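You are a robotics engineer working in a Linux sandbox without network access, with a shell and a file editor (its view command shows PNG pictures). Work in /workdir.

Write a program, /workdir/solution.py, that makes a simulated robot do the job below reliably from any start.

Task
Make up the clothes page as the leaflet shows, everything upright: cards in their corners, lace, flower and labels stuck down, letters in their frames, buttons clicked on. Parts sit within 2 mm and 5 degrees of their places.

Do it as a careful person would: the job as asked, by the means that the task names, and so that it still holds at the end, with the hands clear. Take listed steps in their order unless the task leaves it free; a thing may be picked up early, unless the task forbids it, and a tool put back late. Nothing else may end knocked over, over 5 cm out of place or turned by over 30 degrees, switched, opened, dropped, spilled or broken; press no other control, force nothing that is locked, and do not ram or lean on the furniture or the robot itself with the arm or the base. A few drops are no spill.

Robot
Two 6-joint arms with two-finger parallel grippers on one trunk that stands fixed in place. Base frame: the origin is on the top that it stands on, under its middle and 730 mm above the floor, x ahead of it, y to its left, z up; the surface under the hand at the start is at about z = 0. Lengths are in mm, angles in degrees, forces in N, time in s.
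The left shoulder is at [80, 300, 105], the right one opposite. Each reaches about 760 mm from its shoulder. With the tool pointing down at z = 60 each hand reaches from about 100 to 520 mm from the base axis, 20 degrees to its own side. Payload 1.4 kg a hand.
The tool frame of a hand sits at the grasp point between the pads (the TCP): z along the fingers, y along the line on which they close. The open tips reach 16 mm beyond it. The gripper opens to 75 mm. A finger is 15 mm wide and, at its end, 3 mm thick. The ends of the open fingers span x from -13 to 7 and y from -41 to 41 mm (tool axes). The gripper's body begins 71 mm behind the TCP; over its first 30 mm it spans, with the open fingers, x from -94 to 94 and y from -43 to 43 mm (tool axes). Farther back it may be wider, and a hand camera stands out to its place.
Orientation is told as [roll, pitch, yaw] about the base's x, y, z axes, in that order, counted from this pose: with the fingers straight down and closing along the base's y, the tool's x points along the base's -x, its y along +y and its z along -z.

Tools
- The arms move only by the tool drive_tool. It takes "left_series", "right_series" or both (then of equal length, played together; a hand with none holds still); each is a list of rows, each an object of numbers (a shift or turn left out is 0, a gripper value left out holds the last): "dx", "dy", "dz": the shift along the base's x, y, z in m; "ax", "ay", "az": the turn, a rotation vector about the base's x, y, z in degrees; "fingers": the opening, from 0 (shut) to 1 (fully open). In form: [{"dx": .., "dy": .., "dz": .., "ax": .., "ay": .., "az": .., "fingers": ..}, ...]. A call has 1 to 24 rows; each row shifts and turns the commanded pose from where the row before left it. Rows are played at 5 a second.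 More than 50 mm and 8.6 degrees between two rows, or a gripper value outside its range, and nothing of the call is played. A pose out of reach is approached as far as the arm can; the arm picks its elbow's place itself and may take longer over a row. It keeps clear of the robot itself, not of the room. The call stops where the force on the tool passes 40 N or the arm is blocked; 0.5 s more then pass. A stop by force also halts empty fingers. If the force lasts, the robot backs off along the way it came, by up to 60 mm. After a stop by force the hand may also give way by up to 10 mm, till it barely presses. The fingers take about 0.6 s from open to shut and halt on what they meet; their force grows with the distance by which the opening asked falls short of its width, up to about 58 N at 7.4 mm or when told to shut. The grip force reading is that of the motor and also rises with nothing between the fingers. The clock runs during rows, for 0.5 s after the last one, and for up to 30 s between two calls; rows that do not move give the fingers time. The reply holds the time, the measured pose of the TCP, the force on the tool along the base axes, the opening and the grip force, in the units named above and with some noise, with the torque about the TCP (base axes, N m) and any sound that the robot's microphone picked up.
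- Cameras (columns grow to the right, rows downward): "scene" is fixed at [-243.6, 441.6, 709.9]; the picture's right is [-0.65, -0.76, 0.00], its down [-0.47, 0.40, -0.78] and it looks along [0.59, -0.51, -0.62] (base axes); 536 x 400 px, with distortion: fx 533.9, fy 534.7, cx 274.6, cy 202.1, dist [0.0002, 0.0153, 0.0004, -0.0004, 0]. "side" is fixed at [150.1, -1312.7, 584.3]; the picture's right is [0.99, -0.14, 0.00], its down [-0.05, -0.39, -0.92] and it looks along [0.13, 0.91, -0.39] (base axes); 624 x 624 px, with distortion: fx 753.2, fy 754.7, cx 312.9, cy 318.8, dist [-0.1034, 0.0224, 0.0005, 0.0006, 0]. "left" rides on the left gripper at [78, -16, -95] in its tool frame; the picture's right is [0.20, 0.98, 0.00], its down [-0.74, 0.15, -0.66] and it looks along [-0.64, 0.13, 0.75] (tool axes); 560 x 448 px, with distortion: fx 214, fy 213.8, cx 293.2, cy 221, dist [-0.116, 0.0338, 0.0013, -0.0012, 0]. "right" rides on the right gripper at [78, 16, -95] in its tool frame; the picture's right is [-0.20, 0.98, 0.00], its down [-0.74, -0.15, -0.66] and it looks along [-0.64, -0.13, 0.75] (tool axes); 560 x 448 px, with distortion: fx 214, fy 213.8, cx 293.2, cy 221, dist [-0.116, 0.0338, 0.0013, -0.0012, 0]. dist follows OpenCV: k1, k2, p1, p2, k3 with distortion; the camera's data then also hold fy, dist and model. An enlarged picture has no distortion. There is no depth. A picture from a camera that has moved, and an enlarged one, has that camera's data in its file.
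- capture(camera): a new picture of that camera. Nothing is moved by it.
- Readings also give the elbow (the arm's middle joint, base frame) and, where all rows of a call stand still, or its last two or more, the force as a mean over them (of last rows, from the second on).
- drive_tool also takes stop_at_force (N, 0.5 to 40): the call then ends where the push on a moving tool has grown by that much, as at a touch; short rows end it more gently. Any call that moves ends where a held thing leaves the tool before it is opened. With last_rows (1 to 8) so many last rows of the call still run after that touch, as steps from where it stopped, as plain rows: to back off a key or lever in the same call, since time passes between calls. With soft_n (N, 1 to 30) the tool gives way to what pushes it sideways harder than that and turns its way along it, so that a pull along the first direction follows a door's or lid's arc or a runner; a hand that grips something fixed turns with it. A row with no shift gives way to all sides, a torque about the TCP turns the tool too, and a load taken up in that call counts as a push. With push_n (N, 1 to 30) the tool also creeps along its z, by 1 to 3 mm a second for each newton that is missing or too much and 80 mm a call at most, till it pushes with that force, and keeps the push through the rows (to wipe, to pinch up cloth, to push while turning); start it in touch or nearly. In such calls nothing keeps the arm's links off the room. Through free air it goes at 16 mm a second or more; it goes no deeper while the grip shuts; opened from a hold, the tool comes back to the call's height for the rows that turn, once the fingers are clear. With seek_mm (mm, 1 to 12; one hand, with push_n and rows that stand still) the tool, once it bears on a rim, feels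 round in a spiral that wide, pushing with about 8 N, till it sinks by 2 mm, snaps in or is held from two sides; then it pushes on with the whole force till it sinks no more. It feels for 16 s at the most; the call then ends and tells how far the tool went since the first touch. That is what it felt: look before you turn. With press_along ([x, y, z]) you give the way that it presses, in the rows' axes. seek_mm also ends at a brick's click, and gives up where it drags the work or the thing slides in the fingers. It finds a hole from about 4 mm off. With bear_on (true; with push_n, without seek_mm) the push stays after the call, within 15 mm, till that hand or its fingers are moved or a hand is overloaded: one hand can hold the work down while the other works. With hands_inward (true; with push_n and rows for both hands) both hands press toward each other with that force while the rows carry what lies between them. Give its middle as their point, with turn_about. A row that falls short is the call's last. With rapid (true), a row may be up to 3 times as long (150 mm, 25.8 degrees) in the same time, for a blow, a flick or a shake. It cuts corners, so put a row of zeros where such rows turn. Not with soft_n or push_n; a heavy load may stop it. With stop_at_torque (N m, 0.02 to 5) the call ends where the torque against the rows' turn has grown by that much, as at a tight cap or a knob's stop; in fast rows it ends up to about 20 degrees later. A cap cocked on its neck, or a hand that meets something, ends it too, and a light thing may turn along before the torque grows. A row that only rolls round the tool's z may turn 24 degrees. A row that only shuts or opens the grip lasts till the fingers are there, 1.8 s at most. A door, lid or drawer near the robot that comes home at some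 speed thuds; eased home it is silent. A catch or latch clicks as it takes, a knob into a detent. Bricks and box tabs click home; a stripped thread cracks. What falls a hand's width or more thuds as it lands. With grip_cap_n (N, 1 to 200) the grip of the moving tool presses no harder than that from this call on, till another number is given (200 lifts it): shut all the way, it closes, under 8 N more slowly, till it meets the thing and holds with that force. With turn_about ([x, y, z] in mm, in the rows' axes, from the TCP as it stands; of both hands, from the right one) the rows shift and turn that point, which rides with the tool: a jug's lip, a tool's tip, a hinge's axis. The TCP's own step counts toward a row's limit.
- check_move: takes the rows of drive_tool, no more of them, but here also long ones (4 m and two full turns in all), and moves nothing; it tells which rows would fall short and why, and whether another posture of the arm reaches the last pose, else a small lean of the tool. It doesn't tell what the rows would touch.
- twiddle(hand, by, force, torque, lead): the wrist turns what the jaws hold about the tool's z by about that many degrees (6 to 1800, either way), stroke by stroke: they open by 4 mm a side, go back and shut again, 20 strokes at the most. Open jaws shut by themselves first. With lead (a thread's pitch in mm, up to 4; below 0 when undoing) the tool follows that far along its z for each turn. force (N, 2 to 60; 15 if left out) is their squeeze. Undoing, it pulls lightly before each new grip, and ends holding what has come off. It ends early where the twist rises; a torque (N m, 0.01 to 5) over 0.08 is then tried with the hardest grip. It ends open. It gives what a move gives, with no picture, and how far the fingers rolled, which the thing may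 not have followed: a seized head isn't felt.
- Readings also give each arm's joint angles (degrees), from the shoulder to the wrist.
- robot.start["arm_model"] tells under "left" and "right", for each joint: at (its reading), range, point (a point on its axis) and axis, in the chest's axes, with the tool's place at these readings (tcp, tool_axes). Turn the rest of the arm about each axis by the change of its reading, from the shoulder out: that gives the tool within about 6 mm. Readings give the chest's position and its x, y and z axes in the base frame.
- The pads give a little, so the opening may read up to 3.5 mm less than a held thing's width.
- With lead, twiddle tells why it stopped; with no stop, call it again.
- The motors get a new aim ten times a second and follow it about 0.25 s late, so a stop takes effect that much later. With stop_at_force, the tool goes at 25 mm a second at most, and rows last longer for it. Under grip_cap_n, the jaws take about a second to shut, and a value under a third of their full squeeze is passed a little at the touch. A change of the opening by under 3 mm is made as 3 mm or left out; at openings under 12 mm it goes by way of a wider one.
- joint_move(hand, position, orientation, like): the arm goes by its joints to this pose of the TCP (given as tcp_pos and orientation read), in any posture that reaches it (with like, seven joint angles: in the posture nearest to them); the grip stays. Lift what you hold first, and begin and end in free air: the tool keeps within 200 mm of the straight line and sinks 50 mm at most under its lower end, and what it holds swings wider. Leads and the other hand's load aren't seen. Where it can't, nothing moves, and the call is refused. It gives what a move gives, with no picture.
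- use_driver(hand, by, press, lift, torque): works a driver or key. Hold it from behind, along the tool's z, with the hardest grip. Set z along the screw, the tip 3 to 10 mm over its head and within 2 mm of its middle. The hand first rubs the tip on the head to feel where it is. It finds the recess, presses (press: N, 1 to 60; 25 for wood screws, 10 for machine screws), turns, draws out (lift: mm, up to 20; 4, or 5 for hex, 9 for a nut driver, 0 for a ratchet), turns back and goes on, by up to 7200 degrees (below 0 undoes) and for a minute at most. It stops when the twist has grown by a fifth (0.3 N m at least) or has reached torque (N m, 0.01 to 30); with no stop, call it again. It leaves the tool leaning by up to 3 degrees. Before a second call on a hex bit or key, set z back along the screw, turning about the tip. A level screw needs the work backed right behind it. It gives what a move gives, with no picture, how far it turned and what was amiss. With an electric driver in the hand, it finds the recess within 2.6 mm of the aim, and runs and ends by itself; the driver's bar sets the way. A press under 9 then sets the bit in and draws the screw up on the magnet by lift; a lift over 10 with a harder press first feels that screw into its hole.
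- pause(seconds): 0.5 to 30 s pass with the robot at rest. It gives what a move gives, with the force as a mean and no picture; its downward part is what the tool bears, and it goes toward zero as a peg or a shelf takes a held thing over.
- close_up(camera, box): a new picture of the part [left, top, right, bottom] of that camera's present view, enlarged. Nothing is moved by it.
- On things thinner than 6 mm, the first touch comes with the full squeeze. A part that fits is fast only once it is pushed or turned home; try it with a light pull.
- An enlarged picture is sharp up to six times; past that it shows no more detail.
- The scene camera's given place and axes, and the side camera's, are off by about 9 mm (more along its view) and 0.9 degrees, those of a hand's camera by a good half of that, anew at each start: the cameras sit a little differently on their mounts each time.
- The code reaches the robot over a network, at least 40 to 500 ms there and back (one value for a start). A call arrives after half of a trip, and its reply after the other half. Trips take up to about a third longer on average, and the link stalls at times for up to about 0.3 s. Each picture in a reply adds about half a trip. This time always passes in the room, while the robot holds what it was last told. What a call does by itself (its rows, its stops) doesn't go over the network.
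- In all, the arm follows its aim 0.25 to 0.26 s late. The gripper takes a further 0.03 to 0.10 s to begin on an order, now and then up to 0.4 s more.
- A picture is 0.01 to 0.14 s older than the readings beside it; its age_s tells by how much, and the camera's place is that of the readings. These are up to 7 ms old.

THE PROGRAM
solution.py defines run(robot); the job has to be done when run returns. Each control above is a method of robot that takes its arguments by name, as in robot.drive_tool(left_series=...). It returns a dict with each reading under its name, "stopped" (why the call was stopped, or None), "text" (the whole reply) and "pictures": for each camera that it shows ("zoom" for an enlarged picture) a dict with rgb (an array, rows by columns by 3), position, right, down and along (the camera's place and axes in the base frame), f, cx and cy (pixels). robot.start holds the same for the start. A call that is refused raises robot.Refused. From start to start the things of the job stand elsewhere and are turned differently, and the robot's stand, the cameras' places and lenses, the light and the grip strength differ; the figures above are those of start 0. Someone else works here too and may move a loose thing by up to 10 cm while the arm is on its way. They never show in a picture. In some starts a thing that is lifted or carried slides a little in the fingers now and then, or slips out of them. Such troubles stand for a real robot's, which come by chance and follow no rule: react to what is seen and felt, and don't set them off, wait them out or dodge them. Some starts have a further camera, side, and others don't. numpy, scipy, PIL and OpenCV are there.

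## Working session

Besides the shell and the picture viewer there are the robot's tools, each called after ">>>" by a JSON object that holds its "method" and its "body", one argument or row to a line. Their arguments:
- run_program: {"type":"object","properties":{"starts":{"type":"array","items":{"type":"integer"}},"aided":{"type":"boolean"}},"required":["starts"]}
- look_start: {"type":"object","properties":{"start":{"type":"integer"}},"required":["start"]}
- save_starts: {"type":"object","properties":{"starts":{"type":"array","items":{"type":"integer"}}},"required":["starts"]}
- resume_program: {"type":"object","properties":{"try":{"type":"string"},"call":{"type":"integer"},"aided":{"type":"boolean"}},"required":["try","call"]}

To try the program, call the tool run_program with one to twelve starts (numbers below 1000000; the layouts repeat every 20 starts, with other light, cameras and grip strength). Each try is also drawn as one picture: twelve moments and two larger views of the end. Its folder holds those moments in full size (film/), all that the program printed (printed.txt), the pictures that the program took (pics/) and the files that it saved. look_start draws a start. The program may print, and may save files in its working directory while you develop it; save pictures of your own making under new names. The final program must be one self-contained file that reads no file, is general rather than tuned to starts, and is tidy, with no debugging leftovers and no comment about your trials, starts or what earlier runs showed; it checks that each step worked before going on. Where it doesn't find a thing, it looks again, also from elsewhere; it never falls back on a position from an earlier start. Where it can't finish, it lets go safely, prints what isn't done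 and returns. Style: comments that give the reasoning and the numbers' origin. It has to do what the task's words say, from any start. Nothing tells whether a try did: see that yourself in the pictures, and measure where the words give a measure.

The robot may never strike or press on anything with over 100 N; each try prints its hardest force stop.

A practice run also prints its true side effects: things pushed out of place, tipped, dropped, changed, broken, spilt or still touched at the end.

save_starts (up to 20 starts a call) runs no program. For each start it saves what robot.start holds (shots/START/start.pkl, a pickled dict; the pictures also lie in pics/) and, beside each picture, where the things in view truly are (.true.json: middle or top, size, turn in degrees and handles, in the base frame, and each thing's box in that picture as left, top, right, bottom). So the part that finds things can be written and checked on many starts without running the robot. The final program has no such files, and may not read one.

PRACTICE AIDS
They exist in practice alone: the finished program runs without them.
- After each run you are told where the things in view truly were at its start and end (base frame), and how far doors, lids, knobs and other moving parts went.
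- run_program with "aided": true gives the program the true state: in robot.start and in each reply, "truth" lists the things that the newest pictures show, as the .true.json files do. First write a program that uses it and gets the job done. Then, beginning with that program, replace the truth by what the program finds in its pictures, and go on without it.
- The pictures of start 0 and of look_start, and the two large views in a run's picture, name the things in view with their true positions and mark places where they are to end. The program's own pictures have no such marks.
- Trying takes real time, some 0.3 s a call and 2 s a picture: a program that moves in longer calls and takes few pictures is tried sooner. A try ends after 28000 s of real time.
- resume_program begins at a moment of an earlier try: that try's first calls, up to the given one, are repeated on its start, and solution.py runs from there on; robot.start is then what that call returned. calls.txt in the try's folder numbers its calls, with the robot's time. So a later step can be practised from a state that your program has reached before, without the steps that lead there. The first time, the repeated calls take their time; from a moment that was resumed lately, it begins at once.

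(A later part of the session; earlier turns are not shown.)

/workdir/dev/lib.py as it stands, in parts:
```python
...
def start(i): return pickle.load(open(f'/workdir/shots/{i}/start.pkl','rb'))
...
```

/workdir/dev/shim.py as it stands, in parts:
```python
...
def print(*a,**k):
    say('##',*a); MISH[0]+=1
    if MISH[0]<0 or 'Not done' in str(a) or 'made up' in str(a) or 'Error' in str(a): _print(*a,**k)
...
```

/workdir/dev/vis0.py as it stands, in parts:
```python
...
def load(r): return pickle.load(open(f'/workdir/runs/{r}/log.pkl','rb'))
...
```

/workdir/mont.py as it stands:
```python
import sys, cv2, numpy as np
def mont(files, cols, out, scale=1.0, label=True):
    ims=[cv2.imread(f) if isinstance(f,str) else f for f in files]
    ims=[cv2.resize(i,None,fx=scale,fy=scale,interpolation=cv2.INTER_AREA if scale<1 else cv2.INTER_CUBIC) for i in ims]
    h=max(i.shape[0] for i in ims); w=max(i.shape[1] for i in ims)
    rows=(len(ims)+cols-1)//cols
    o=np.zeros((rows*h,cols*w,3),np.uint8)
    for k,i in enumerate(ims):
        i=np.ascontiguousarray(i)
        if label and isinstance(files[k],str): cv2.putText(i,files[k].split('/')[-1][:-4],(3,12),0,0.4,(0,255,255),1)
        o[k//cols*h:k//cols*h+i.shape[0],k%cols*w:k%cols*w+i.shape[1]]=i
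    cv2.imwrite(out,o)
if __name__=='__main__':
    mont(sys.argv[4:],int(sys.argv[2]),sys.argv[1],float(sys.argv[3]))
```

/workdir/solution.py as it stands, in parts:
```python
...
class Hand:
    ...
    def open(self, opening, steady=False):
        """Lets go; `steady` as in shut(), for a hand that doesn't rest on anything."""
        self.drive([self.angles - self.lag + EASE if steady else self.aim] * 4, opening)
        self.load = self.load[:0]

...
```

View /workdir/v/a.png

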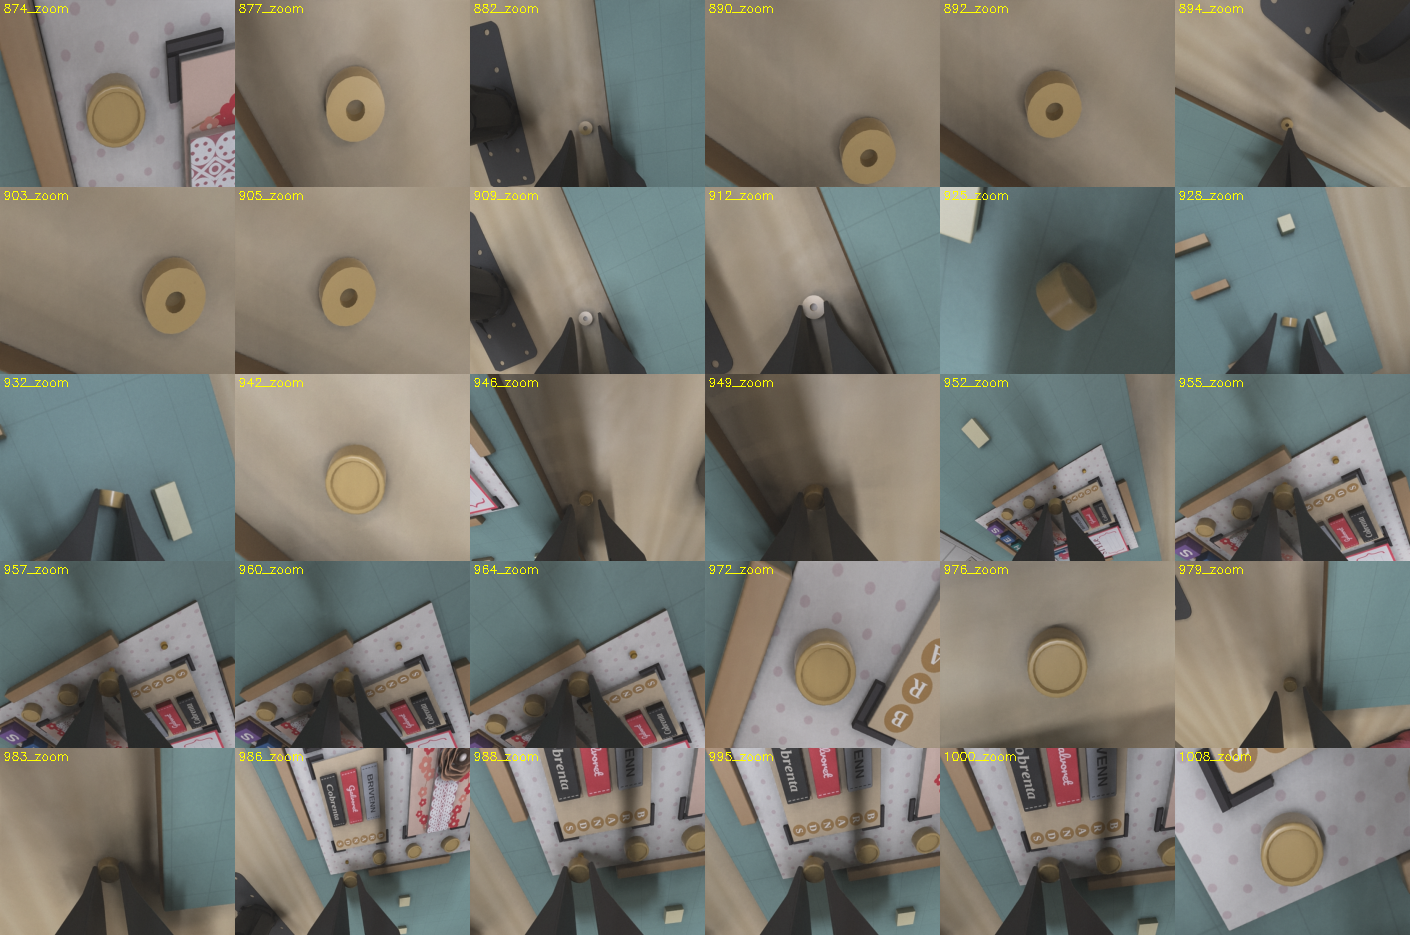

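```bash
cd /workdir && ls runs/034_start215/pics | grep -v json | sort -n | awk -F_ '$1>=874 && $1<=896' | tr '\n' ' '; echo; for n in 877 882 890; do python3 -c "
import json;d=json.load(open('runs/034_start215/pics/${n}_zoom.json'));print({k:v for k,v in d.items() if k in('position','along','down','t','age_s','call')}, list(d))"; done; sed -n 815,838p runs/034_start215/calls.txt | tr '\n' ';'; echo; sed -n 2030,2068p solution.py; sed -n 860,1003p solution.py
```

```text
874_zoom.png 876_right.png 877_zoom.png 882_zoom.png 889_right.png 890_zoom.png 891_right.png 892_zoom.png 894_zoom.png 
{'position': [170.8, -369.4, 134.4], 'down': [0.273, 0.5474, 0.7911], 'along': [0.3448, 0.7119, -0.6117], 'age_s': 0.019} ['position', 'right', 'down', 'along', 'f', 'cx', 'cy', 'age_s']
{'position': [184.7, -327.1, 153.0], 'down': [-0.134, -0.9647, 0.2268], 'along': [-0.1162, -0.2119, -0.9704], 'age_s': 0.044} ['position', 'right', 'down', 'along', 'f', 'cx', 'cy', 'age_s']
{'position': [152.0, -366.5, 130.4], 'down': [0.4897, 0.3582, 0.7949], 'along': [0.6093, 0.5115, -0.6059], 'age_s': 0.048} ['position', 'right', 'down', 'along', 'f', 'cx', 'cy', 'age_s']
815 1727.0 s drive_tool;816 1730.1 s drive_tool;817 1730.5 s close_up;818 1734.0 s drive_tool;819 1735.2 s drive_tool;820 1737.0 s drive_tool;821 1739.1 s drive_tool;822 1745.1 s drive_tool;823 1746.5 s drive_tool;824 1746.9 s capture;825 1747.6 s close_up;826 1748.3 s capture;827 1749.1 s close_up;828 1762.2 s drive_tool;829 1762.5 s close_up;830 1766.0 s drive_tool;831 1767.7 s drive_tool;832 1769.8 s drive_tool;833 1774.3 s drive_tool;834 1776.0 s drive_tool;835 1778.1 s drive_tool;836 1781.0 s drive_tool;837 1781.3 s capture;838 1782.1 s close_up;
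            self.part.failed_grasps.append(self.move.index)
            self.part.setbacks += 1
            self.get_clear()
            raise

    def take(self):
        """Takes the part up, after a last look from just over it: someone may have moved it."""
        hand, part, move = self.hand, self.part, self.move
        goal = move.source @ move.grasp @ move.skew
        hand.travel(raised(goal, HOVER), move.width + 2 * move.slack)
        hand.settle(raised(goal, part.corners()[:, 2].max() + 9 - goal[2, 3]))
        view = hand.look(WIDE_BOX, part)
        leans = part.is_flat and abs(part.pose[2, :3]).max() < np.cos(DEGREE)
        ties = loosely(part, 1, 1.5) if leans else loosely(part, 0.2, 0.3)
        seen, share = track(view, part, part.pose, ties, np.outer((-3, 0, 3), UP), 8)
        if share < POOR_FIT:
            raise Mishap("it is not where it was seen")
        source, part.pose = seen @ inverse(part.pose) @ move.source, seen
        goal = source @ move.grasp @ move.skew
        if not hand.settle_within(goal, min(1.3, move.slack / 2), 0.7 if part.is_flat else 1):
            raise Mishap("the fingers do not get round it")
        part.handled = True
        hand.shut(GRIPS[part.kind])
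        # The pads give, so the opening may read up to 3.5 mm short.
        if not -4 < hand.opening - move.width < 2:
            raise Mishap(f"the fingers closed to {hand.opening} mm on its {move.width} mm")

        # The pads have centred and squared it, and it still lies at its known height.
        view, frame, meant = hand.look(JAWS_BOX, part), hand.frame(), inverse(move.grasp)
        guess = frame @ moved(meant, gap(meant, inverse(frame) @ source) * (1, 0, 1, 0, 1, 0))
        ties = firmness([9, 0.5, 9, 1, 9, 1], frame[:3, :3]) + loosely(part, 0.2, 3 if part.tumbles else 0.4)
        seen, share = track(view, part, guess, ties, np.zeros((1, 3)), 3)
        self.held = inverse(frame) @ (guess if share < POOR_FIT else seen)
        self.taken_at = frame, foot_of(part, part.pose), move.slack
        hand.load, part.pose = part.corners(self.held), None
        hand.lift(HOVER)

    def holds(self):
        return self.held is not None and self.hand.opening > self.move.width - 5
        wrists = inverse(self.stand()) @ np.reshape(hands, (-1, 4, 4)) @ inverse(hand_in_wrist)
        centre = wrists[:, :3, 3] - self.points[0]
        swing = np.arctan2(centre[:, 1], centre[:, 0])
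        in_plane = Rotation.from_rotvec(-swing[:, None] * UP).as_matrix() @ wrists[:, :3, :3]
        pitch, lean, roll = Rotation.from_matrix(in_plane).as_euler("YXZ").T
        first, upper, fore, last = self.links
        span = centre[:, 2] + 1j * norm(centre[:, :2], axis=1) - first - last * np.exp(1j * pitch)
        cosine = (abs(span) ** 2 - abs(upper) ** 2 - abs(fore) ** 2) / (2 * abs(upper * fore))
        elbow = np.arccos(np.clip(cosine, -1, 1)) - np.angle(fore / upper)
        shoulder = np.angle(span / (upper + fore * np.exp(1j * elbow)))
        turns = np.degrees(np.c_[swing, shoulder, elbow, pitch - shoulder - elbow, lean, roll])
        return SQUARE + turns * self.senses - self.errors[6:12]

    def shoulder_room(self, angles):
        """For many postures, how much nearer to its own shoulder the robot would let the hand come."""
        turns = np.radians((angles - SQUARE) * self.senses)
        pitches = np.cumsum(turns[:, 1:4], axis=1)
        wrist = np.exp(1j * pitches) @ self.links[1:]
        axes = Rotation.from_euler("YXZ", np.c_[pitches[:, 2], turns[:, 4:]]).as_matrix()
        x, y, z = (axes @ self.balls.T).transpose(1, 2, 0)
        return (norm([x + wrist.imag, y, np.maximum(z + wrist.real - 15, 0)], axis=0).T - BULK[:, 3]).min(axis=1)

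    def spare(self, hands):
        """Degrees left to the nearest joint limit; the stretched elbow and the shoulder's column count too."""
        angles = self.postures(hands)
        # Both the readings and the true angles have to stay within the limits.
        spares = []
        for reading in (angles, angles + self.errors[6:12]):
            spares += [*(reading - self.low).T, *(self.high - reading).T, self.shoulder_room(reading) / 4]
        return np.min(spares + [angles[:, 2] - STRAIGHT_ELBOW, 110 - abs(angles[:, 0])], axis=0)


# ---------------------------------------------------------------------------------------------
# What the hand must keep clear of
# ---------------------------------------------------------------------------------------------

FULL_OPENING = 75
FINGER_FRONT, FINGER_BACK = 5.7, -6.5    # the flat end of a finger, along the hand's x


def finger(opening, heights):
    """Points on the finger at +y, at these heights over its end. It is a plate with one upright
    edge and one at 45 degrees, 3 mm thick at the end and 24 mm at the root."""
    return np.array([(x, opening / 2 + y, -h) for h in heights
                     for x in np.linspace(FINGER_BACK - h, FINGER_FRONT, 3)
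                     for y in (0, np.interp(h, (0, 28, 66), (2.8, 8, 24)))])


def jaws(opening):
    """Points on both fingers, in the hand frame."""
    one = finger(opening, (0, 3, 6, 10, 15, 21, 28, 40))
    return np.vstack([one, one * (1, -1, 1)])


# The undersides of the gripper's body, of the camera and of the wrist, in the hand frame.
BODY = np.array([*itertools.product((-94, -60, -27, 6), (-48, -16, 16, 48), (-72,)),
                 *itertools.product((55, 105), (-40, -13, 13, 40), (-88, -140)),
                 *itertools.product((-100, -44, 12), (-50, 50), (-180,))])


# Height maps of the work place have one cell to the millimetre.
MAP_LOW, MAP_HIGH = np.array([-600, -400]), np.array([640, 400])


def cells(points):
    return np.int32(np.clip(np.asarray(points)[..., :2], MAP_LOW, MAP_HIGH) - MAP_LOW + 0.5)


def under(heights, points):
    """The map's heights at these points."""
    at = cells(points)
    return heights[at[..., 1], at[..., 0]]


def headroom(heights, frames, points):
    """For each frame, how far its points could sink before one touches."""
    frames = np.float32(frames).reshape(-1, 4, 4)
    placed = np.float32(points) @ frames[:, :3, :3].transpose(0, 2, 1) + frames[:, None, :3, 3]
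    return (placed[..., 2] - under(heights, placed)).min(axis=1)


def grown(heights, margin):
    """The map with everything wider by a margin."""
    return cv2.dilate(heights, disc(margin) if margin < 5 else np.ones((2 * margin + 1,) * 2))


class Room:
    """What is known of the work place."""

    def __init__(self, parts):
        self.parts = parts
        self.floor = np.full((MAP_HIGH - MAP_LOW + 1)[::-1], TABLE, np.float32)
        for areas, height in (([MAT_AREA], MAT), ([PAGE_AREA], 0), (STOPS, STOP_HEIGHT), (RIMS, RIM_HEIGHT),
                              ([bar(stud, 2) for stud in STUDS], STUD_HEIGHT)):
            for low, high in areas:
                cv2.rectangle(self.floor, cells(low), cells(high), height, -1)
        self.fixed = self.floor.copy()
        self.clutter = self.floor.copy()
        self.table = sheet(MAP_LOW, MAP_HIGH, 2, TABLE)
        self.seen, self.bare = np.zeros((2, *self.table.shape[:2]), bool)

    def add(self, corners, height):
        """Enters a thing that stays where it is."""
        top = np.full_like(self.fixed, TABLE)
        cv2.fillConvexPoly(top, cv2.convexHull(cells(corners)), height)
        self.fixed = np.maximum(self.fixed, top)

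    def note(self, view):
        """Enters as clutter whatever big patch of the table no picture has shown bare."""
        colours, seen = view.sample(self.table)
        seen &= norm(self.table - view.camera[:3, 3], axis=2) < 420
        self.seen |= seen
        self.bare |= opened(seen & is_bare(blur(colours, 0.7)), 2) > 0
        # The cells are 2 mm wide, so only patches wider than 36 mm stay: no tile or button does.
        covered = opened(self.seen & ~self.bare & (self.floor[::2, ::2] == TABLE), 9)
        # Beside the mat that is a crumpled cloth; behind it, the leaflet, leaning back by 30 degrees.
        rise = np.minimum(4 * 2 * cv2.distanceTransform(covered, cv2.DIST_L2, 3), 45)
        x, y, (end, back) = self.table[..., 0], self.table[..., 1], MAT_AREA[1]
        foot = (covered > 0) & (abs(x) < end) & (y > back) & (y < back + 45)
        if foot.any():
            rise = np.where((x >= x[foot].min()) & (x <= x[foot].max()) & (y > back),
                            1.8 * np.maximum(y - y[foot].min(), 0), rise)
        self.clutter = cv2.resize(np.float32(TABLE + rise), self.floor.shape[::-1])

    def heights(self, without=None):
        """The map with all known parts on it."""
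        heights = self.floor.copy()
        for part in self.parts:
            for low, high in () if part.stand is None else part.stand[:2] + STANDS[part.kind]:
                cv2.rectangle(heights, cells(low), cells(high), STAND, -1)
        known = [part.corners() for part in self.parts if part.pose is not None and part is not without]
        for corners in sorted(known, key=lambda points: points[:, 2].max()):
            cv2.fillConvexPoly(heights, cv2.convexHull(cells(corners)), corners[:, 2].max())
        return np.maximum(heights, np.maximum(self.fixed, self.clutter))


# ---------------------------------------------------------------------------------------------
# Finding parts
# ---------------------------------------------------------------------------------------------

MAT_TINT, TABLE_TINT = np.array([-0.21, -0.01]), np.array([0.07, -0.16])     # green, and pale wood
# Shares of a part's edges that the picture has. A busy background supplies up to half by chance.
POOR_FIT, FAIR_FIT, GOOD_FIT = 0.5, 0.6, 0.85
FACE_UP = np.cos(35 * DEGREE)
```

```bash
cd /workdir && cmp solution.py keep/final_033.py && cat > solution.py <<'E'
def run(robot):
    print(robot.start["text"][:1500])
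    for camera in ("scene", "side", "right"):
        try:
            robot.capture(camera=camera)
        except robot.Refused as why:
            print(why)
E
sed -n '/^class Hand/,/^    def lift/p' keep/final_033.py | head -125
```

```text
class Hand:
    """Drives one arm by its motors' angles. Its frame has the tool's axes, between the fingertips."""

    def __init__(self, robot, side, room):
        self.robot, self.side, self.room = robot, side, room
        self.outward = 1 if side == "right" else -1
        self.model = ArmModel(robot.start, side)
        self.lens = View(robot.start["pictures"][side], np.eye(4))
        self.white = np.ones(3, np.float32)
        self.read(robot.start)
        self.reset_aim()
        self.lag = LAG.copy()
        self.drift = np.eye(4)           # true pose = drift @ modelled pose, hereabouts
        self.views = []                  # the pictures taken hereabouts
        self.load = np.zeros((0, 3))     # corners of the held part, in the hand frame
        self.clicks = 0
        self.parked = False

    def call(self, control, **arguments):
        """Works one of the robot's controls, and listens for a button's click."""
        try:
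            reply = getattr(self.robot, control)(**arguments)
        except self.robot.Refused as refusal:
            raise Mishap(f"{control} was refused: {refusal}") from refusal
        self.clicks += any(sound in reply["text"] for sound in ("click", "snap"))
        return reply

    def read(self, reply):
        rough = np.array(reply[self.side + "_joint angles"])[JOINTS]
        # The pose is told more finely than the angles from which it comes.
        exact = self.model.solve(self.model.told, read_pose(reply, self.side), rough)
        self.angles = rough if exact is None else exact
        self.opening = reply[self.side + "_gripper_width"]
        self.reply = reply

    def reset_aim(self):
        """Where the motors are told to be is kept as angles, and as the pose that the rows add up to."""
        self.aim, self.command = self.angles.copy(), self.model.told(self.angles)[0]

    def frame(self):
        return self.drift @ self.model.hand(self.angles)[0]

    def foot(self):
        """Where the arm stands."""
        return apply(self.model.stand(), self.model.points[0])[:2]

    def drive(self, path, opening=None, **options):
        """Leads the motors' aim through these angles, one row each."""
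        rows = []
        for angles in path:
            step = gap(self.command, self.model.told(angles)[0])
            count = int(max(norm(step[:3]) / 49, norm(step[3:]) / 8.5)) + 1      # a row's limits: 50 mm, 8.6 degrees
            # Rows are played to 0.1 mm and 0.01 degrees; what is rounded off goes into the next one.
            shift, turn = np.round(step[:3] / count, 1), np.round(step[3:] / count, 2)
            rows += [dict(zip(ROW_KEYS, np.r_[shift / 1000, turn].tolist())) for _ in range(count)]
            self.command = moved(self.command, np.r_[shift, turn] * count)
        if opening is not None:
            rows[0]["fingers"] = float(np.clip(opening / FULL_OPENING, 0, 1))
        self.parked = False
        for first in range(0, len(rows), 24):
            self.read(self.call("drive_tool", **{self.side + "_series": rows[first:first + 24]}, **options))
            trouble = self.reply["stopped"] or next((key for key in self.reply if "out of reach" in key), None)
            if trouble:
                # Either ends the call, with the motors' aim set to where they are.
                self.reset_aim()
                raise Mishap(trouble)
        self.aim = np.array(path[-1])

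    def travel(self, goal, opening=None):
        """Goes to a pose in free air, by the joints, lifted at the shoulder over what is in the way."""
        self.drift, self.views = np.eye(4), []
        end = self.model.postures(goal)[0]
        step = gap(self.model.hand(self.aim)[0], goal)
        count = int(max(norm(step[:3]) / 35, np.abs(end - self.aim).max() / 7.5, norm(step[3:]) / 7.5)) + 2
        path = np.linspace(self.aim, end, 3 * count + 1)
        hands, slopes = zip(*map(self.model.hand, path))
        points = np.vstack([jaws(max(self.opening, opening or 0)), BODY, self.load])
        # The hand trails its aim by up to a centimetre, so it keeps 14 mm over and 10 mm beside things.
        short = np.clip(14 - headroom(grown(self.room.heights(), 10), hands, points), 0, 80)
        lift = np.minimum(np.maximum.accumulate(short), np.maximum.accumulate(short[::-1])[::-1])
        lift = maximum_filter1d(lift, 7) / np.minimum(np.array(slopes)[:, 2, 1], -3)
        path += np.outer(lift, SHOULDER)
        # A degree less at the elbow takes the hand some 4 mm farther from the arm's own shoulder.
        path[1:, 2] -= maximum_filter1d(np.maximum(15 - self.model.shoulder_room(path[1:]), 0), 7) / 3.5
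        path = list(path[::3])
        self.drive(path[:int(lift[0] < -1)] + path + [end] * 2, opening)
        if np.abs(self.angles - end).max() > 8:
            self.reset_aim()
            raise Mishap(f"the {self.side} arm fell short of its goal")

    def settle(self, goal):
        """Goes to a nearby pose. Friction leaves each joint short by the same angle every time
        that it comes from the same side, so all of them come in slowly from a posture 25 mm up."""
        angles = self.model.solve(self.model.hand, inverse(self.drift) @ goal, self.angles)
        if angles is None or (angles < self.model.low).any() or (angles > self.model.high).any():
            raise Mishap(f"the {self.side} arm does not reach")
        slopes = self.model.hand(angles)[1]
        back = np.array([1.2, -2.5, -1.5, 0, 0, 1.5])
        back[3:5] = -np.linalg.solve(slopes[:2, 3:5], slopes[:2] @ back)      # the wrist keeps the way upright
        ramp = angles - self.lag + np.outer((1, 0.7, 0.45, 0.27, 0.15, 0.06, 0, 0, 0), back)
        rise = np.linspace(self.aim, ramp[0], int(abs(ramp[0] - self.aim).max() / 3.5) + 2)[1:]
        self.drive([*rise, ramp[0], *ramp])
        self.lag += 0.2 * np.clip(self.angles - angles, -0.7, 0.7)

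    def settle_within(self, goal, across, up):
        """The hand comes to rest about half a millimetre off, anew each time. So it settles again
        and again, asking a little less each time; gives whether it got near enough."""
        for leeway in np.linspace(1, 1.9, 10):
            self.settle(goal)
            miss = gap(self.frame(), goal)
            if norm(miss[:2]) < across * leeway and abs(miss[2]) < up * leeway:
                return True
            if miss[2] < -6:
                break      # it stands on something
        return False

    def lift(self, height):
class Handling:
    """Carries out a planned move, and leaves the hand empty and raised whatever happens."""

    def __init__(self, part, move):
        self.part, self.move, self.hand = part, move, move.hand
        self.held = None       # the part's pose in the hand frame
        self.taken_at = None   # how to lay it back
```

>>> {"method": "resume_program", "body": {
  "try": "034_start215",
  "call": 832
}}

```text
start 215: the program ran to its end; ended at 1772 s after 3 calls; force stops 1, the hardest at 40 N; side effects: page button is still touched; picture: runs/035_start215/film.png
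truly, at the start (base frame, mm): outfit card middle [453.0, 85.0, 28.0], turned -90.0 degrees; floral card middle [353.0, 210.0, 28.0], turned -90.0 degrees; style card middle [353.0, 85.0, 28.0], turned -90.0 degrees; brands card middle [453.0, 210.0, 28.0], turned -90.0 degrees; lace trim middle [258.0, 190.0, 27.0], turned -90.0 degrees; peach flower middle [258.0, 75.0, 33.0], turned -90.0 degrees; clothing label middle [338.0, -380.0, 28.0], turned -90.0 degrees; clothing label middle [338.0, -465.0, 28.0], turned -90.0 degrees; clothing label middle [338.0, -295.0, 28.0], turned -90.0 degrees; letter tile middle [377.0, -367.0, 24.0], turned -135.0 degrees; letter tile middle [463.0, -370.0, 24.0], turned -95.0 degrees; letter tile middle [503.0, -507.0, 24.0], turned 119.0 degrees; letter tile middle [479.0, -157.0, 24.0], turned -132.0 degrees; letter tile middle [542.0, -376.0, 6.0], turned 96.0 degrees; letter tile middle [400.0, -287.0, 24.0], turned 26.0 degrees; letter tile middle [479.0, -539.0, 6.0], turned -51.0 degrees
truly, at the end (base frame, mm): outfit card middle [363.0, -63.0, 25.0], turned -90.0 degrees; floral card middle [364.0, -150.0, 25.0], turned -90.0 degrees; style card middle [283.0, -62.0, 25.0], turned -90.0 degrees; brands card middle [284.0, -150.0, 25.0], turned -90.0 degrees; lace trim middle [364.0, -149.0, 29.0], turned -90.0 degrees; peach flower middle [364.0, -131.0, 39.0], turned -90.0 degrees; clothing label middle [283.0, -141.0, 30.0], turned -90.0 degrees; letter tile middle [417.0, -45.0, 28.0], turned -90.0 degrees; letter tile middle [417.0, -70.0, 28.0], turned -90.0 degrees; letter tile middle [417.0, -95.0, 28.0], turned -90.0 degrees; letter tile middle [417.0, -120.0, 28.0], turned -90.0 degrees; letter tile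 middle [417.0, -145.0, 28.0], turned -90.0 degrees; letter tile middle [417.0, -169.0, 28.0], turned -90.0 degrees; letter tile middle [417.0, -195.0, 28.0], turned -90.0 degrees; snap button middle [176.0, -315.0, 4.0], turned -19.0 degrees; snap button middle [384.0, -206.0, 27.0], turned -75.0 degrees
t: 1769.8
left_tcp_pos: [206.6, 443.5, 157.8]
left_orientation: [0.6, -14.0, 45.1]
left_force: [0.0, -0.1, 0.0]
left_mean force: [0.08, 0.02, 0.14]
left_moment: [-0.03, -0.02, -0.02]
left_gripper_width: 60.3
left_gripper_force: 0.1
left_joint angles: [-43.9, -17.3, 0.0, 110.9, 72.4, 90.9, 1.1]
left_elbow: [17.9, 258.9, 357.0]
right_tcp_pos: [171.9, -316.4, 23.7]
right_orientation: [11.4, 9.1, 47.7]
right_force: [0.6, 1.0, 9.8]
right_mean force: [0.97, 0.6, 10.21]
right_moment: [0.04, -0.07, -0.02]
right_gripper_width: 0.0
right_gripper_force: 39.4
right_joint angles: [4.0, -9.1, 0.0, 140.4, 63.2, 88.0, -43.1]
right_elbow: [37.9, -301.0, 366.1]
right joints allow a turn about the tool's z of: [10.0, -70.0]
chest position: [0.2, 0.2, 105.0]
chest axes: [[1.0, 0.0, 0.0001], [0.0, 1.0, -0.0001], [-0.0001, 0.0001, 1.0]]
stops so far: 1, the hardest at 40 N
```

>>> {"method": "resume_program", "body": {
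  "try": "034_start215",
  "call": 819
}}

```text
start 215: the program ran to its end; ended at 1737 s after 3 calls; force stops 1, the hardest at 40 N; side effects: none; picture: runs/036_start215/film.png
truly, at the start (base frame, mm): outfit card middle [453.0, 85.0, 28.0], turned -90.0 degrees; floral card middle [353.0, 210.0, 28.0], turned -90.0 degrees; style card middle [353.0, 85.0, 28.0], turned -90.0 degrees; brands card middle [453.0, 210.0, 28.0], turned -90.0 degrees; lace trim middle [258.0, 190.0, 27.0], turned -90.0 degrees; peach flower middle [258.0, 75.0, 33.0], turned -90.0 degrees; clothing label middle [338.0, -380.0, 28.0], turned -90.0 degrees; clothing label middle [338.0, -465.0, 28.0], turned -90.0 degrees; clothing label middle [338.0, -295.0, 28.0], turned -90.0 degrees; letter tile middle [377.0, -367.0, 24.0], turned -135.0 degrees; letter tile middle [463.0, -370.0, 24.0], turned -95.0 degrees; letter tile middle [503.0, -507.0, 24.0], turned 119.0 degrees; letter tile middle [479.0, -157.0, 24.0], turned -132.0 degrees; letter tile middle [542.0, -376.0, 6.0], turned 96.0 degrees; letter tile middle [400.0, -287.0, 24.0], turned 26.0 degrees; letter tile middle [479.0, -539.0, 6.0], turned -51.0 degrees
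truly, at the end (base frame, mm): outfit card middle [363.0, -63.0, 25.0], turned -90.0 degrees; floral card middle [364.0, -150.0, 25.0], turned -90.0 degrees; style card middle [283.0, -62.0, 25.0], turned -90.0 degrees; brands card middle [284.0, -150.0, 25.0], turned -90.0 degrees; lace trim middle [364.0, -149.0, 29.0], turned -90.0 degrees; peach flower middle [364.0, -131.0, 39.0], turned -90.0 degrees; clothing label middle [300.0, -141.0, 30.0], turned -90.0 degrees; clothing label middle [283.0, -141.0, 30.0], turned -90.0 degrees; clothing label middle [266.0, -141.0, 30.0], turned -90.0 degrees; letter tile middle [417.0, -45.0, 28.0], turned -90.0 degrees; letter tile middle [417.0, -70.0, 28.0], turned -90.0 degrees; letter tile middle [417.0, -95.0, 28.0], turned -90.0 degrees; letter tile middle [417.0, -120.0, 28.0], turned -90.0 degrees; letter tile middle [417.0, -145.0, 28.0], turned -90.0 degrees; letter tile middle [417.0, -169.0, 28.0], turned -90.0 degrees; letter tile middle [417.0, -195.0, 28.0], turned -90.0 degrees
t: 1735.2
left_tcp_pos: [206.6, 443.5, 157.8]
left_orientation: [0.6, -14.0, 45.1]
left_force: [0.0, -0.1, 0.0]
left_moment: [0.01, 0.0, 0.02]
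left_gripper_width: 60.3
left_gripper_force: 0.1
left_joint angles: [-43.9, -17.3, 0.0, 110.9, 72.4, 90.9, 1.1]
left_elbow: [17.9, 258.9, 356.8]
right_tcp_pos: [170.2, -347.4, 21.7]
right_orientation: [0.8, 28.9, -83.1]
right_force: [-0.6, -0.2, -0.2]
right_moment: [-0.01, 0.02, -0.02]
right_gripper_width: 11.8
right_gripper_force: 0.1
right_joint angles: [-53.6, 4.1, 0.0, 137.7, 63.5, 75.5, 26.5]
right_elbow: [83.0, -331.2, 368.0]
right joints allow a turn about the tool's z of: [50.0, -30.0]
chest position: [0.2, 0.2, 105.0]
chest axes: [[1.0, 0.0, 0.0], [0.0, 1.0, 0.0], [0.0, 0.0, 1.0]]
stops so far: 1, the hardest at 40 N
stopped in row 2 (right hand): the force on the tool passed its limit at 40 N (the readings are from after the stop); the commanded pose is now the measured one
```

```bash
cd /workdir && cp keep/final_033.py solution.py && md5sum solution.py && ls runs/036_start215/pics | grep png | tail -8 && python3 - <<'E'
import glob
from mont import mont
z=sorted(glob.glob('runs/036_start215/pics/*.png'),key=lambda s:int(s.split('/')[-1].split('_')[0]))
mont(z[-3:]+['runs/034_start215/pics/882_zoom.png'],2,'v/a.png',1.0)
E
```

```text
119a2dcf98b3d4d96ba1072cc70238aa  solution.py
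886_scene.png
887_side.png
888_right.png
```

View /workdir/v/a.png

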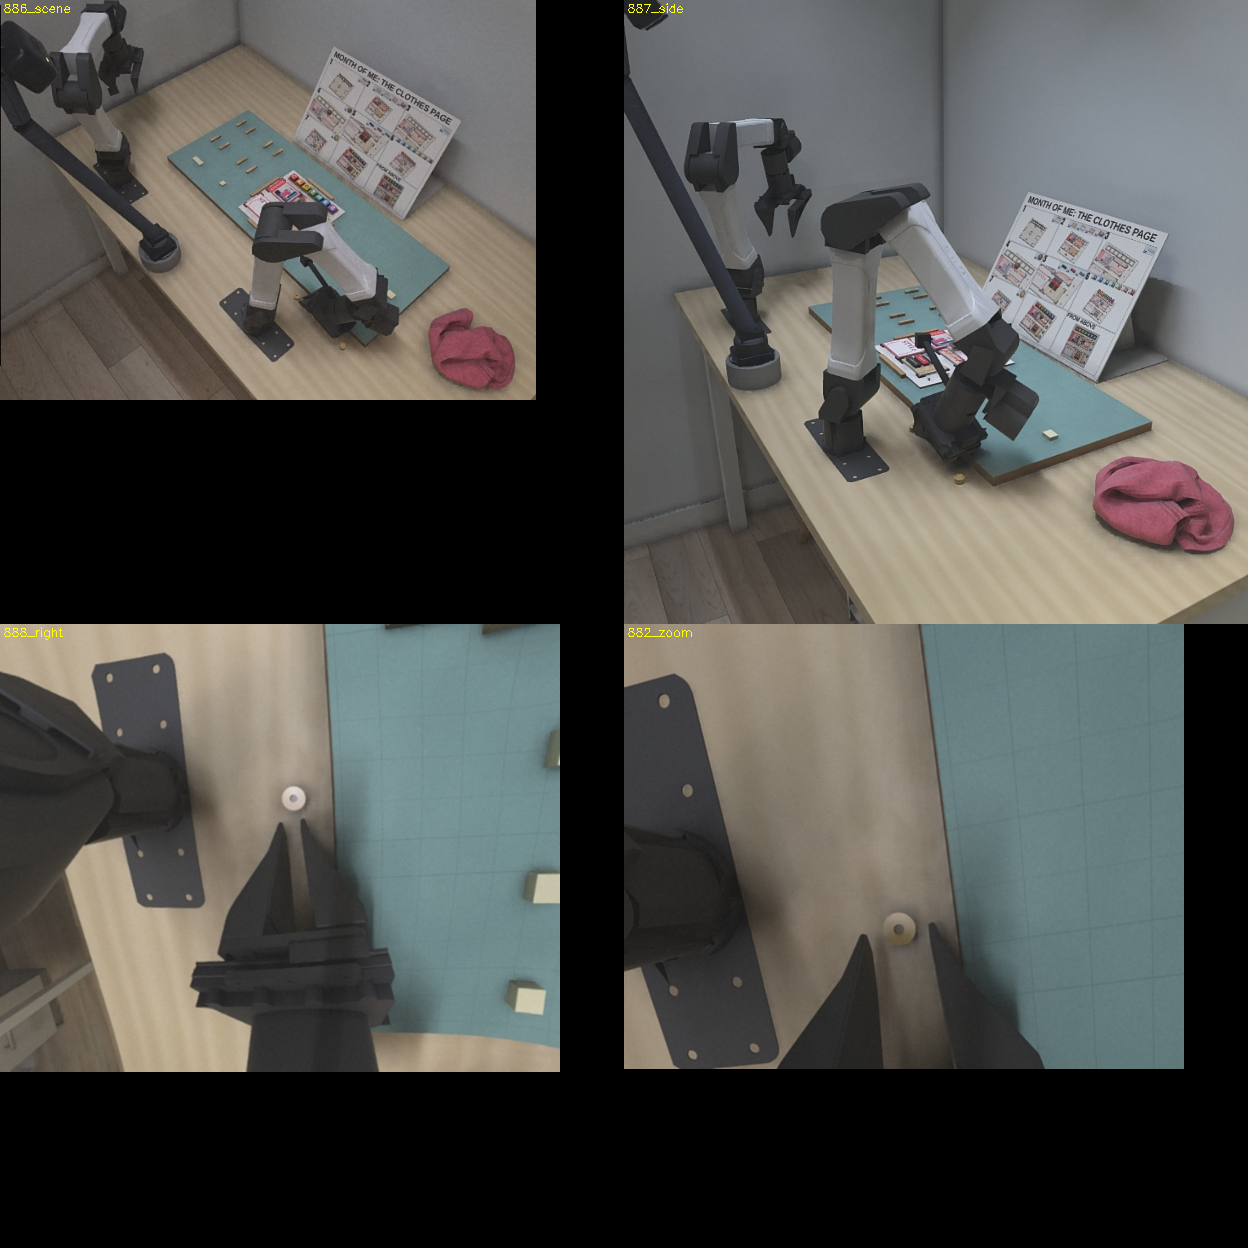

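>>> {"method": "run_program", "body": {
  "starts": [216,217,218,219]
}}

```text
start 216: the program ran to its end; ended at 1654 s after 919 calls; force stops 0; side effects: none; picture: runs/037_start216/film.png
truly, at the start (base frame, mm): outfit card middle [453.0, 185.0, 28.0], turned -90.0 degrees; floral card middle [353.0, 310.0, 28.0], turned -90.0 degrees; style card middle [353.0, 185.0, 28.0], turned -90.0 degrees; brands card middle [453.0, 310.0, 28.0], turned -90.0 degrees; lace trim middle [258.0, 290.0, 27.0], turned -90.0 degrees; peach flower middle [258.0, 175.0, 33.0], turned -90.0 degrees; clothing label middle [338.0, -280.0, 28.0], turned -90.0 degrees; clothing label middle [338.0, -365.0, 28.0], turned -90.0 degrees; clothing label middle [338.0, -195.0, 28.0], turned -90.0 degrees; letter tile middle [447.0, -430.0, 9.0], turned 169.0 degrees; letter tile middle [520.0, -418.0, 6.0], turned -147.0 degrees; letter tile middle [450.0, -285.0, 24.0], turned 128.0 degrees; letter tile middle [467.0, -26.0, 24.0], turned 10.0 degrees; letter tile middle [394.0, -305.0, 24.0], turned -145.0 degrees; letter tile middle [373.0, -200.0, 24.0], turned -78.0 degrees; letter tile middle [429.0, -452.0, 6.0], turned 72.0 degrees
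truly, at the end (base frame, mm): outfit card middle [363.0, 38.0, 25.0], turned -90.0 degrees; floral card middle [363.0, -48.0, 25.0], turned -90.0 degrees; style card middle [283.0, 38.0, 25.0], turned -90.0 degrees; brands card middle [282.0, -49.0, 25.0], turned -90.0 degrees; lace trim middle [363.0, -48.0, 29.0], turned -90.0 degrees; peach flower middle [363.0, -30.0, 39.0], turned -90.0 degrees; clothing label middle [299.0, -42.0, 30.0], turned -90.0 degrees; clothing label middle [282.0, -40.0, 30.0], turned -90.0 degrees; clothing label middle [265.0, -40.0, 30.0], turned -90.0 degrees; letter tile middle [418.0, 55.0, 28.0], turned -90.0 degrees; letter tile middle [417.0, 31.0, 28.0], turned -90.0 degrees; letter tile middle [418.0, 5.0, 28.0], turned -90.0 degrees; letter tile middle [417.0, -20.0, 28.0], turned -90.0 degrees; letter tile middle [417.0, -45.0, 28.0], turned -90.0 degrees; letter tile middle [417.0, -70.0, 28.0], turned -90.0 degrees; snap button middle [343.0, -106.0, 27.0], turned 31.0 degrees
floral card: stopped in row 6 (left hand): the held thing left the tool; the commanded pose is now the measured one
button 1: it is not where it was seen
button 1: it is not where it was seen
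button 1: the fingers closed to 0.0 mm on its 16.0 mm
button 1: it is not where it was seen
The page is made up.

start 217: the program ran to its end; ended at 2012 s after 957 calls; force stops 0; side effects: none; picture: runs/037_start217/film.png
truly, at the start (base frame, mm): outfit card middle [453.0, 135.0, 28.0], turned -90.0 degrees; floral card middle [353.0, 260.0, 28.0], turned -90.0 degrees; style card middle [353.0, 135.0, 28.0], turned -90.0 degrees; brands card middle [453.0, 260.0, 28.0], turned -90.0 degrees; lace trim middle [258.0, 240.0, 27.0], turned -90.0 degrees; peach flower middle [258.0, 125.0, 33.0], turned -90.0 degrees; clothing label middle [338.0, -330.0, 28.0], turned -90.0 degrees; clothing label middle [338.0, -415.0, 28.0], turned -90.0 degrees; clothing label middle [338.0, -245.0, 28.0], turned -90.0 degrees; letter tile middle [419.0, -392.0, 24.0], turned 173.0 degrees; letter tile middle [305.0, -454.0, 24.0], turned 35.0 degrees; letter tile middle [459.0, -334.0, 24.0], turned 176.0 degrees; letter tile middle [491.0, -162.0, 24.0], turned -58.0 degrees; letter tile middle [372.0, -350.0, 24.0], turned -139.0 degrees; letter tile middle [444.0, -281.0, 24.0], turned 162.0 degrees; letter tile middle [504.0, -445.0, 24.0], turned 155.0 degrees
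truly, at the end (base frame, mm): outfit card middle [364.0, -13.0, 25.0], turned -90.0 degrees; floral card middle [364.0, -100.0, 25.0], turned -90.0 degrees; style card middle [283.0, -14.0, 25.0], turned -90.0 degrees; brands card middle [283.0, -100.0, 25.0], turned -90.0 degrees; lace trim middle [364.0, -99.0, 29.0], turned -90.0 degrees; peach flower middle [364.0, -81.0, 39.0], turned -90.0 degrees; clothing label middle [300.0, -91.0, 30.0], turned -90.0 degrees; clothing label middle [284.0, -90.0, 30.0], turned -90.0 degrees; clothing label middle [266.0, -91.0, 30.0], turned -90.0 degrees; letter tile middle [418.0, 5.0, 28.0], turned -90.0 degrees; letter tile middle [418.0, -20.0, 28.0], turned -90.0 degrees; letter tile middle [417.0, -45.0, 28.0], turned -90.0 degrees; letter tile middle [417.0, -70.0, 28.0], turned -90.0 degrees; letter tile middle [417.0, -95.0, 28.0], turned -90.0 degrees; letter tile middle [417.0, -120.0, 28.0], turned -90.0 degrees; letter tile middle [417.0, -145.0, 28.0], turned -91.0 degrees
style card: stopped in row 9 (left hand): the held thing left the tool; the commanded pose is now the measured one
letter L: it does not go in
button 2: stopped in row 7 (right hand): the held thing left the tool; the commanded pose is now the measured one
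The page is made up.

start 218: the program ran to its end; ended at 1687 s after 809 calls; force stops 0; side effects: none; picture: runs/037_start218/film.png
truly, at the start (base frame, mm): outfit card middle [453.0, 135.0, 28.0], turned -90.0 degrees; floral card middle [353.0, 260.0, 28.0], turned -90.0 degrees; style card middle [353.0, 135.0, 28.0], turned -90.0 degrees; brands card middle [453.0, 260.0, 28.0], turned -90.0 degrees; lace trim middle [258.0, 240.0, 27.0], turned -90.0 degrees; peach flower middle [258.0, 125.0, 33.0], turned -90.0 degrees; clothing label middle [338.0, -330.0, 28.0], turned -90.0 degrees; clothing label middle [338.0, -415.0, 28.0], turned -90.0 degrees; clothing label middle [338.0, -245.0, 28.0], turned -90.0 degrees; letter tile middle [334.0, -497.0, 6.0], turned 144.0 degrees; letter tile middle [394.0, -406.0, 24.0], turned -78.0 degrees; letter tile middle [440.0, -456.0, 24.0], turned 159.0 degrees; letter tile middle [497.0, -100.0, 24.0], turned -137.0 degrees; letter tile middle [442.0, -395.0, 24.0], turned 40.0 degrees; letter tile middle [470.0, -46.0, 24.0], turned -113.0 degrees; letter tile middle [525.0, -347.0, 9.0], turned 40.0 degrees
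truly, at the end (base frame, mm): outfit card middle [364.0, -13.0, 25.0], turned -90.0 degrees; floral card middle [364.0, -100.0, 25.0], turned -90.0 degrees; style card middle [283.0, -12.0, 25.0], turned -90.0 degrees; brands card middle [283.0, -99.0, 25.0], turned -90.0 degrees; lace trim middle [364.0, -99.0, 29.0], turned -90.0 degrees; peach flower middle [364.0, -81.0, 39.0], turned -90.0 degrees; clothing label middle [300.0, -91.0, 30.0], turned -90.0 degrees; clothing label middle [284.0, -91.0, 30.0], turned -90.0 degrees; clothing label middle [266.0, -92.0, 30.0], turned -90.0 degrees; letter tile middle [418.0, 5.0, 28.0], turned -90.0 degrees; letter tile middle [417.0, -20.0, 28.0], turned -90.0 degrees; letter tile middle [418.0, -45.0, 28.0], turned -90.0 degrees; letter tile middle [417.0, -70.0, 28.0], turned -90.0 degrees; letter tile middle [418.0, -95.0, 28.0], turned -90.0 degrees; letter tile middle [417.0, -120.0, 28.0], turned -90.0 degrees; letter tile middle [417.0, -145.0, 28.0], turned -90.0 degrees
The page is made up.

start 219: the program ran to its end; ended at 1400 s after 824 calls; force stops 0; side effects: none; picture: runs/037_start219/film.png
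truly, at the start (base frame, mm): outfit card middle [453.0, 135.0, 28.0], turned -90.0 degrees; floral card middle [353.0, 260.0, 28.0], turned -90.0 degrees; style card middle [353.0, 135.0, 28.0], turned -90.0 degrees; brands card middle [453.0, 260.0, 28.0], turned -90.0 degrees; lace trim middle [258.0, 240.0, 27.0], turned -90.0 degrees; peach flower middle [258.0, 125.0, 33.0], turned -90.0 degrees; clothing label middle [338.0, -330.0, 28.0], turned -90.0 degrees; clothing label middle [338.0, -415.0, 28.0], turned -90.0 degrees; clothing label middle [338.0, -245.0, 28.0], turned -90.0 degrees; letter tile middle [383.0, -364.0, 24.0], turned -157.0 degrees; letter tile middle [528.0, -387.0, 9.0], turned 141.0 degrees; letter tile middle [503.0, -347.0, 24.0], turned 8.0 degrees; letter tile middle [475.0, -129.0, 24.0], turned -52.0 degrees; letter tile middle [401.0, -457.0, 24.0], turned 38.0 degrees; letter tile middle [488.0, -210.0, 24.0], turned -149.0 degrees; letter tile middle [526.0, -441.0, 6.0], turned -171.0 degrees
truly, at the end (base frame, mm): outfit card middle [363.0, -12.0, 25.0], turned -90.0 degrees; floral card middle [363.0, -99.0, 25.0], turned -90.0 degrees; style card middle [283.0, -12.0, 25.0], turned -90.0 degrees; brands card middle [283.0, -98.0, 25.0], turned -90.0 degrees; lace trim middle [363.0, -99.0, 29.0], turned -90.0 degrees; peach flower middle [363.0, -81.0, 39.0], turned -90.0 degrees; clothing label middle [300.0, -90.0, 30.0], turned -90.0 degrees; clothing label middle [283.0, -90.0, 30.0], turned -90.0 degrees; clothing label middle [266.0, -91.0, 30.0], turned -90.0 degrees; letter tile middle [417.0, 5.0, 28.0], turned -90.0 degrees; letter tile middle [418.0, -20.0, 28.0], turned -90.0 degrees; letter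 tile middle [418.0, -45.0, 28.0], turned -90.0 degrees; letter tile middle [417.0, -70.0, 28.0], turned -90.0 degrees; letter tile middle [417.0, -94.0, 28.0], turned -90.0 degrees; letter tile middle [417.0, -120.0, 28.0], turned -90.0 degrees; letter tile middle [417.0, -145.0, 28.0], turned -90.0 degrees
The page is made up.
```

```bash
cd /workdir && python3 - <<'E'
import glob
from mont import mont
fs=[]
for k in (216,217,218,219):
    z=sorted(glob.glob(f'runs/037_start{k}/pics/*_zoom.png'),key=lambda s:int(s.split('/')[-1].split('_')[0]))
    fs+=z[-6:]
mont(fs,6,'v/a.png',0.46)
E
sed -n 126,196p solution.py | grep -n "SLOTS\|FRAMES\|STUDS"; ls runs/037_start216/film
```

```text
14:SLOTS = {"outfit": (-57, 26), "floral": (29, 26), "style": (-57, -54), "brands": (29, -54)}
15:FRAMES = [(x, 80) for x in range(-75, 76, 25)]
16:STUDS = [(86, y) for y in (46, 6, -34, -74)]
26:RIMS = ([bar(slot + sign * offset, half) for slot in SLOTS.values() for sign in SIGNS
28:        + [bar(frame + sign * np.array(offset), half) for frame in FRAMES for sign in (1, -1)
00_0s.png
01_53s.png
02_104s.png
03_151s.png
04_239s.png
05_372s.png
06_577s.png
07_757s.png
08_935s.png
09_1099s.png
10_1354s.png
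11_1654s.png
```

View /workdir/v/a.png

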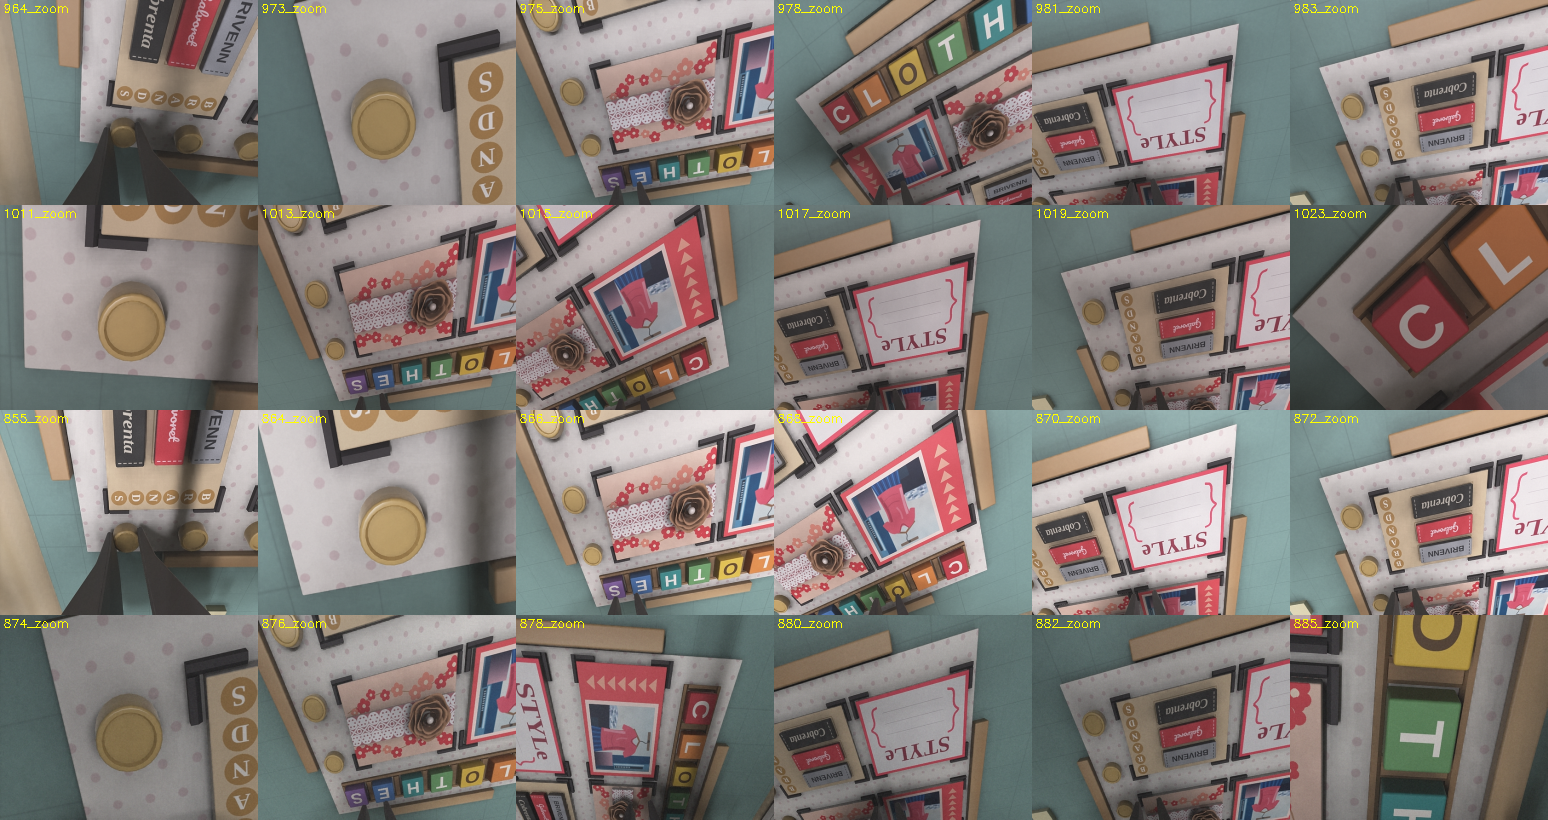

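```bash
cd /workdir && python3 - <<'E'
import cv2
from mont import mont
a=cv2.imread('runs/037_start216/pics/975_zoom.png')[300:445,120:400]
b=cv2.imread('runs/037_start216/film/11_1654s.png')
mont([cv2.resize(a,None,fx=2.2,fy=2.2,interpolation=cv2.INTER_CUBIC),b],2,'v/a.png',1.0)
E
cmp solution.py keep/final_033.py && cmp solution.py runs/037_start219/solution.py && echo same; grep -nE "open\(['\"]|pickle|truth|imwrite|imread|np\.load|start [0-9]" solution.py; grep -n "^import\|^from" solution.py; cat runs/03[347]_start2*/printed.txt | grep -v "made up" | sed 's/^[^:]*: //; s/row [0-9]* ([a-z]* hand)/row/' | cut -c1-60 | sort | uniq -c
```

```text
same
19:import collections
20:import contextlib
21:import copy
22:import functools
23:import itertools
25:import cv2
26:import numpy as np
27:from numpy.lib.stride_tricks import sliding_window_view
28:from numpy.linalg import norm
29:from scipy.ndimage import gaussian_filter1d, maximum_filter1d
30:from scipy.optimize import linprog
31:from scipy.spatial import cKDTree
32:from scipy.spatial.transform import Rotation
      4 it does not go in
      5 it is not where it was seen
      1 stopped in row: the force on the tool passed its limit at 40
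     11 stopped in row: the held thing left the tool; the commanded 
      2 the fingers closed to 0.0 mm on its 16.0 mm
```

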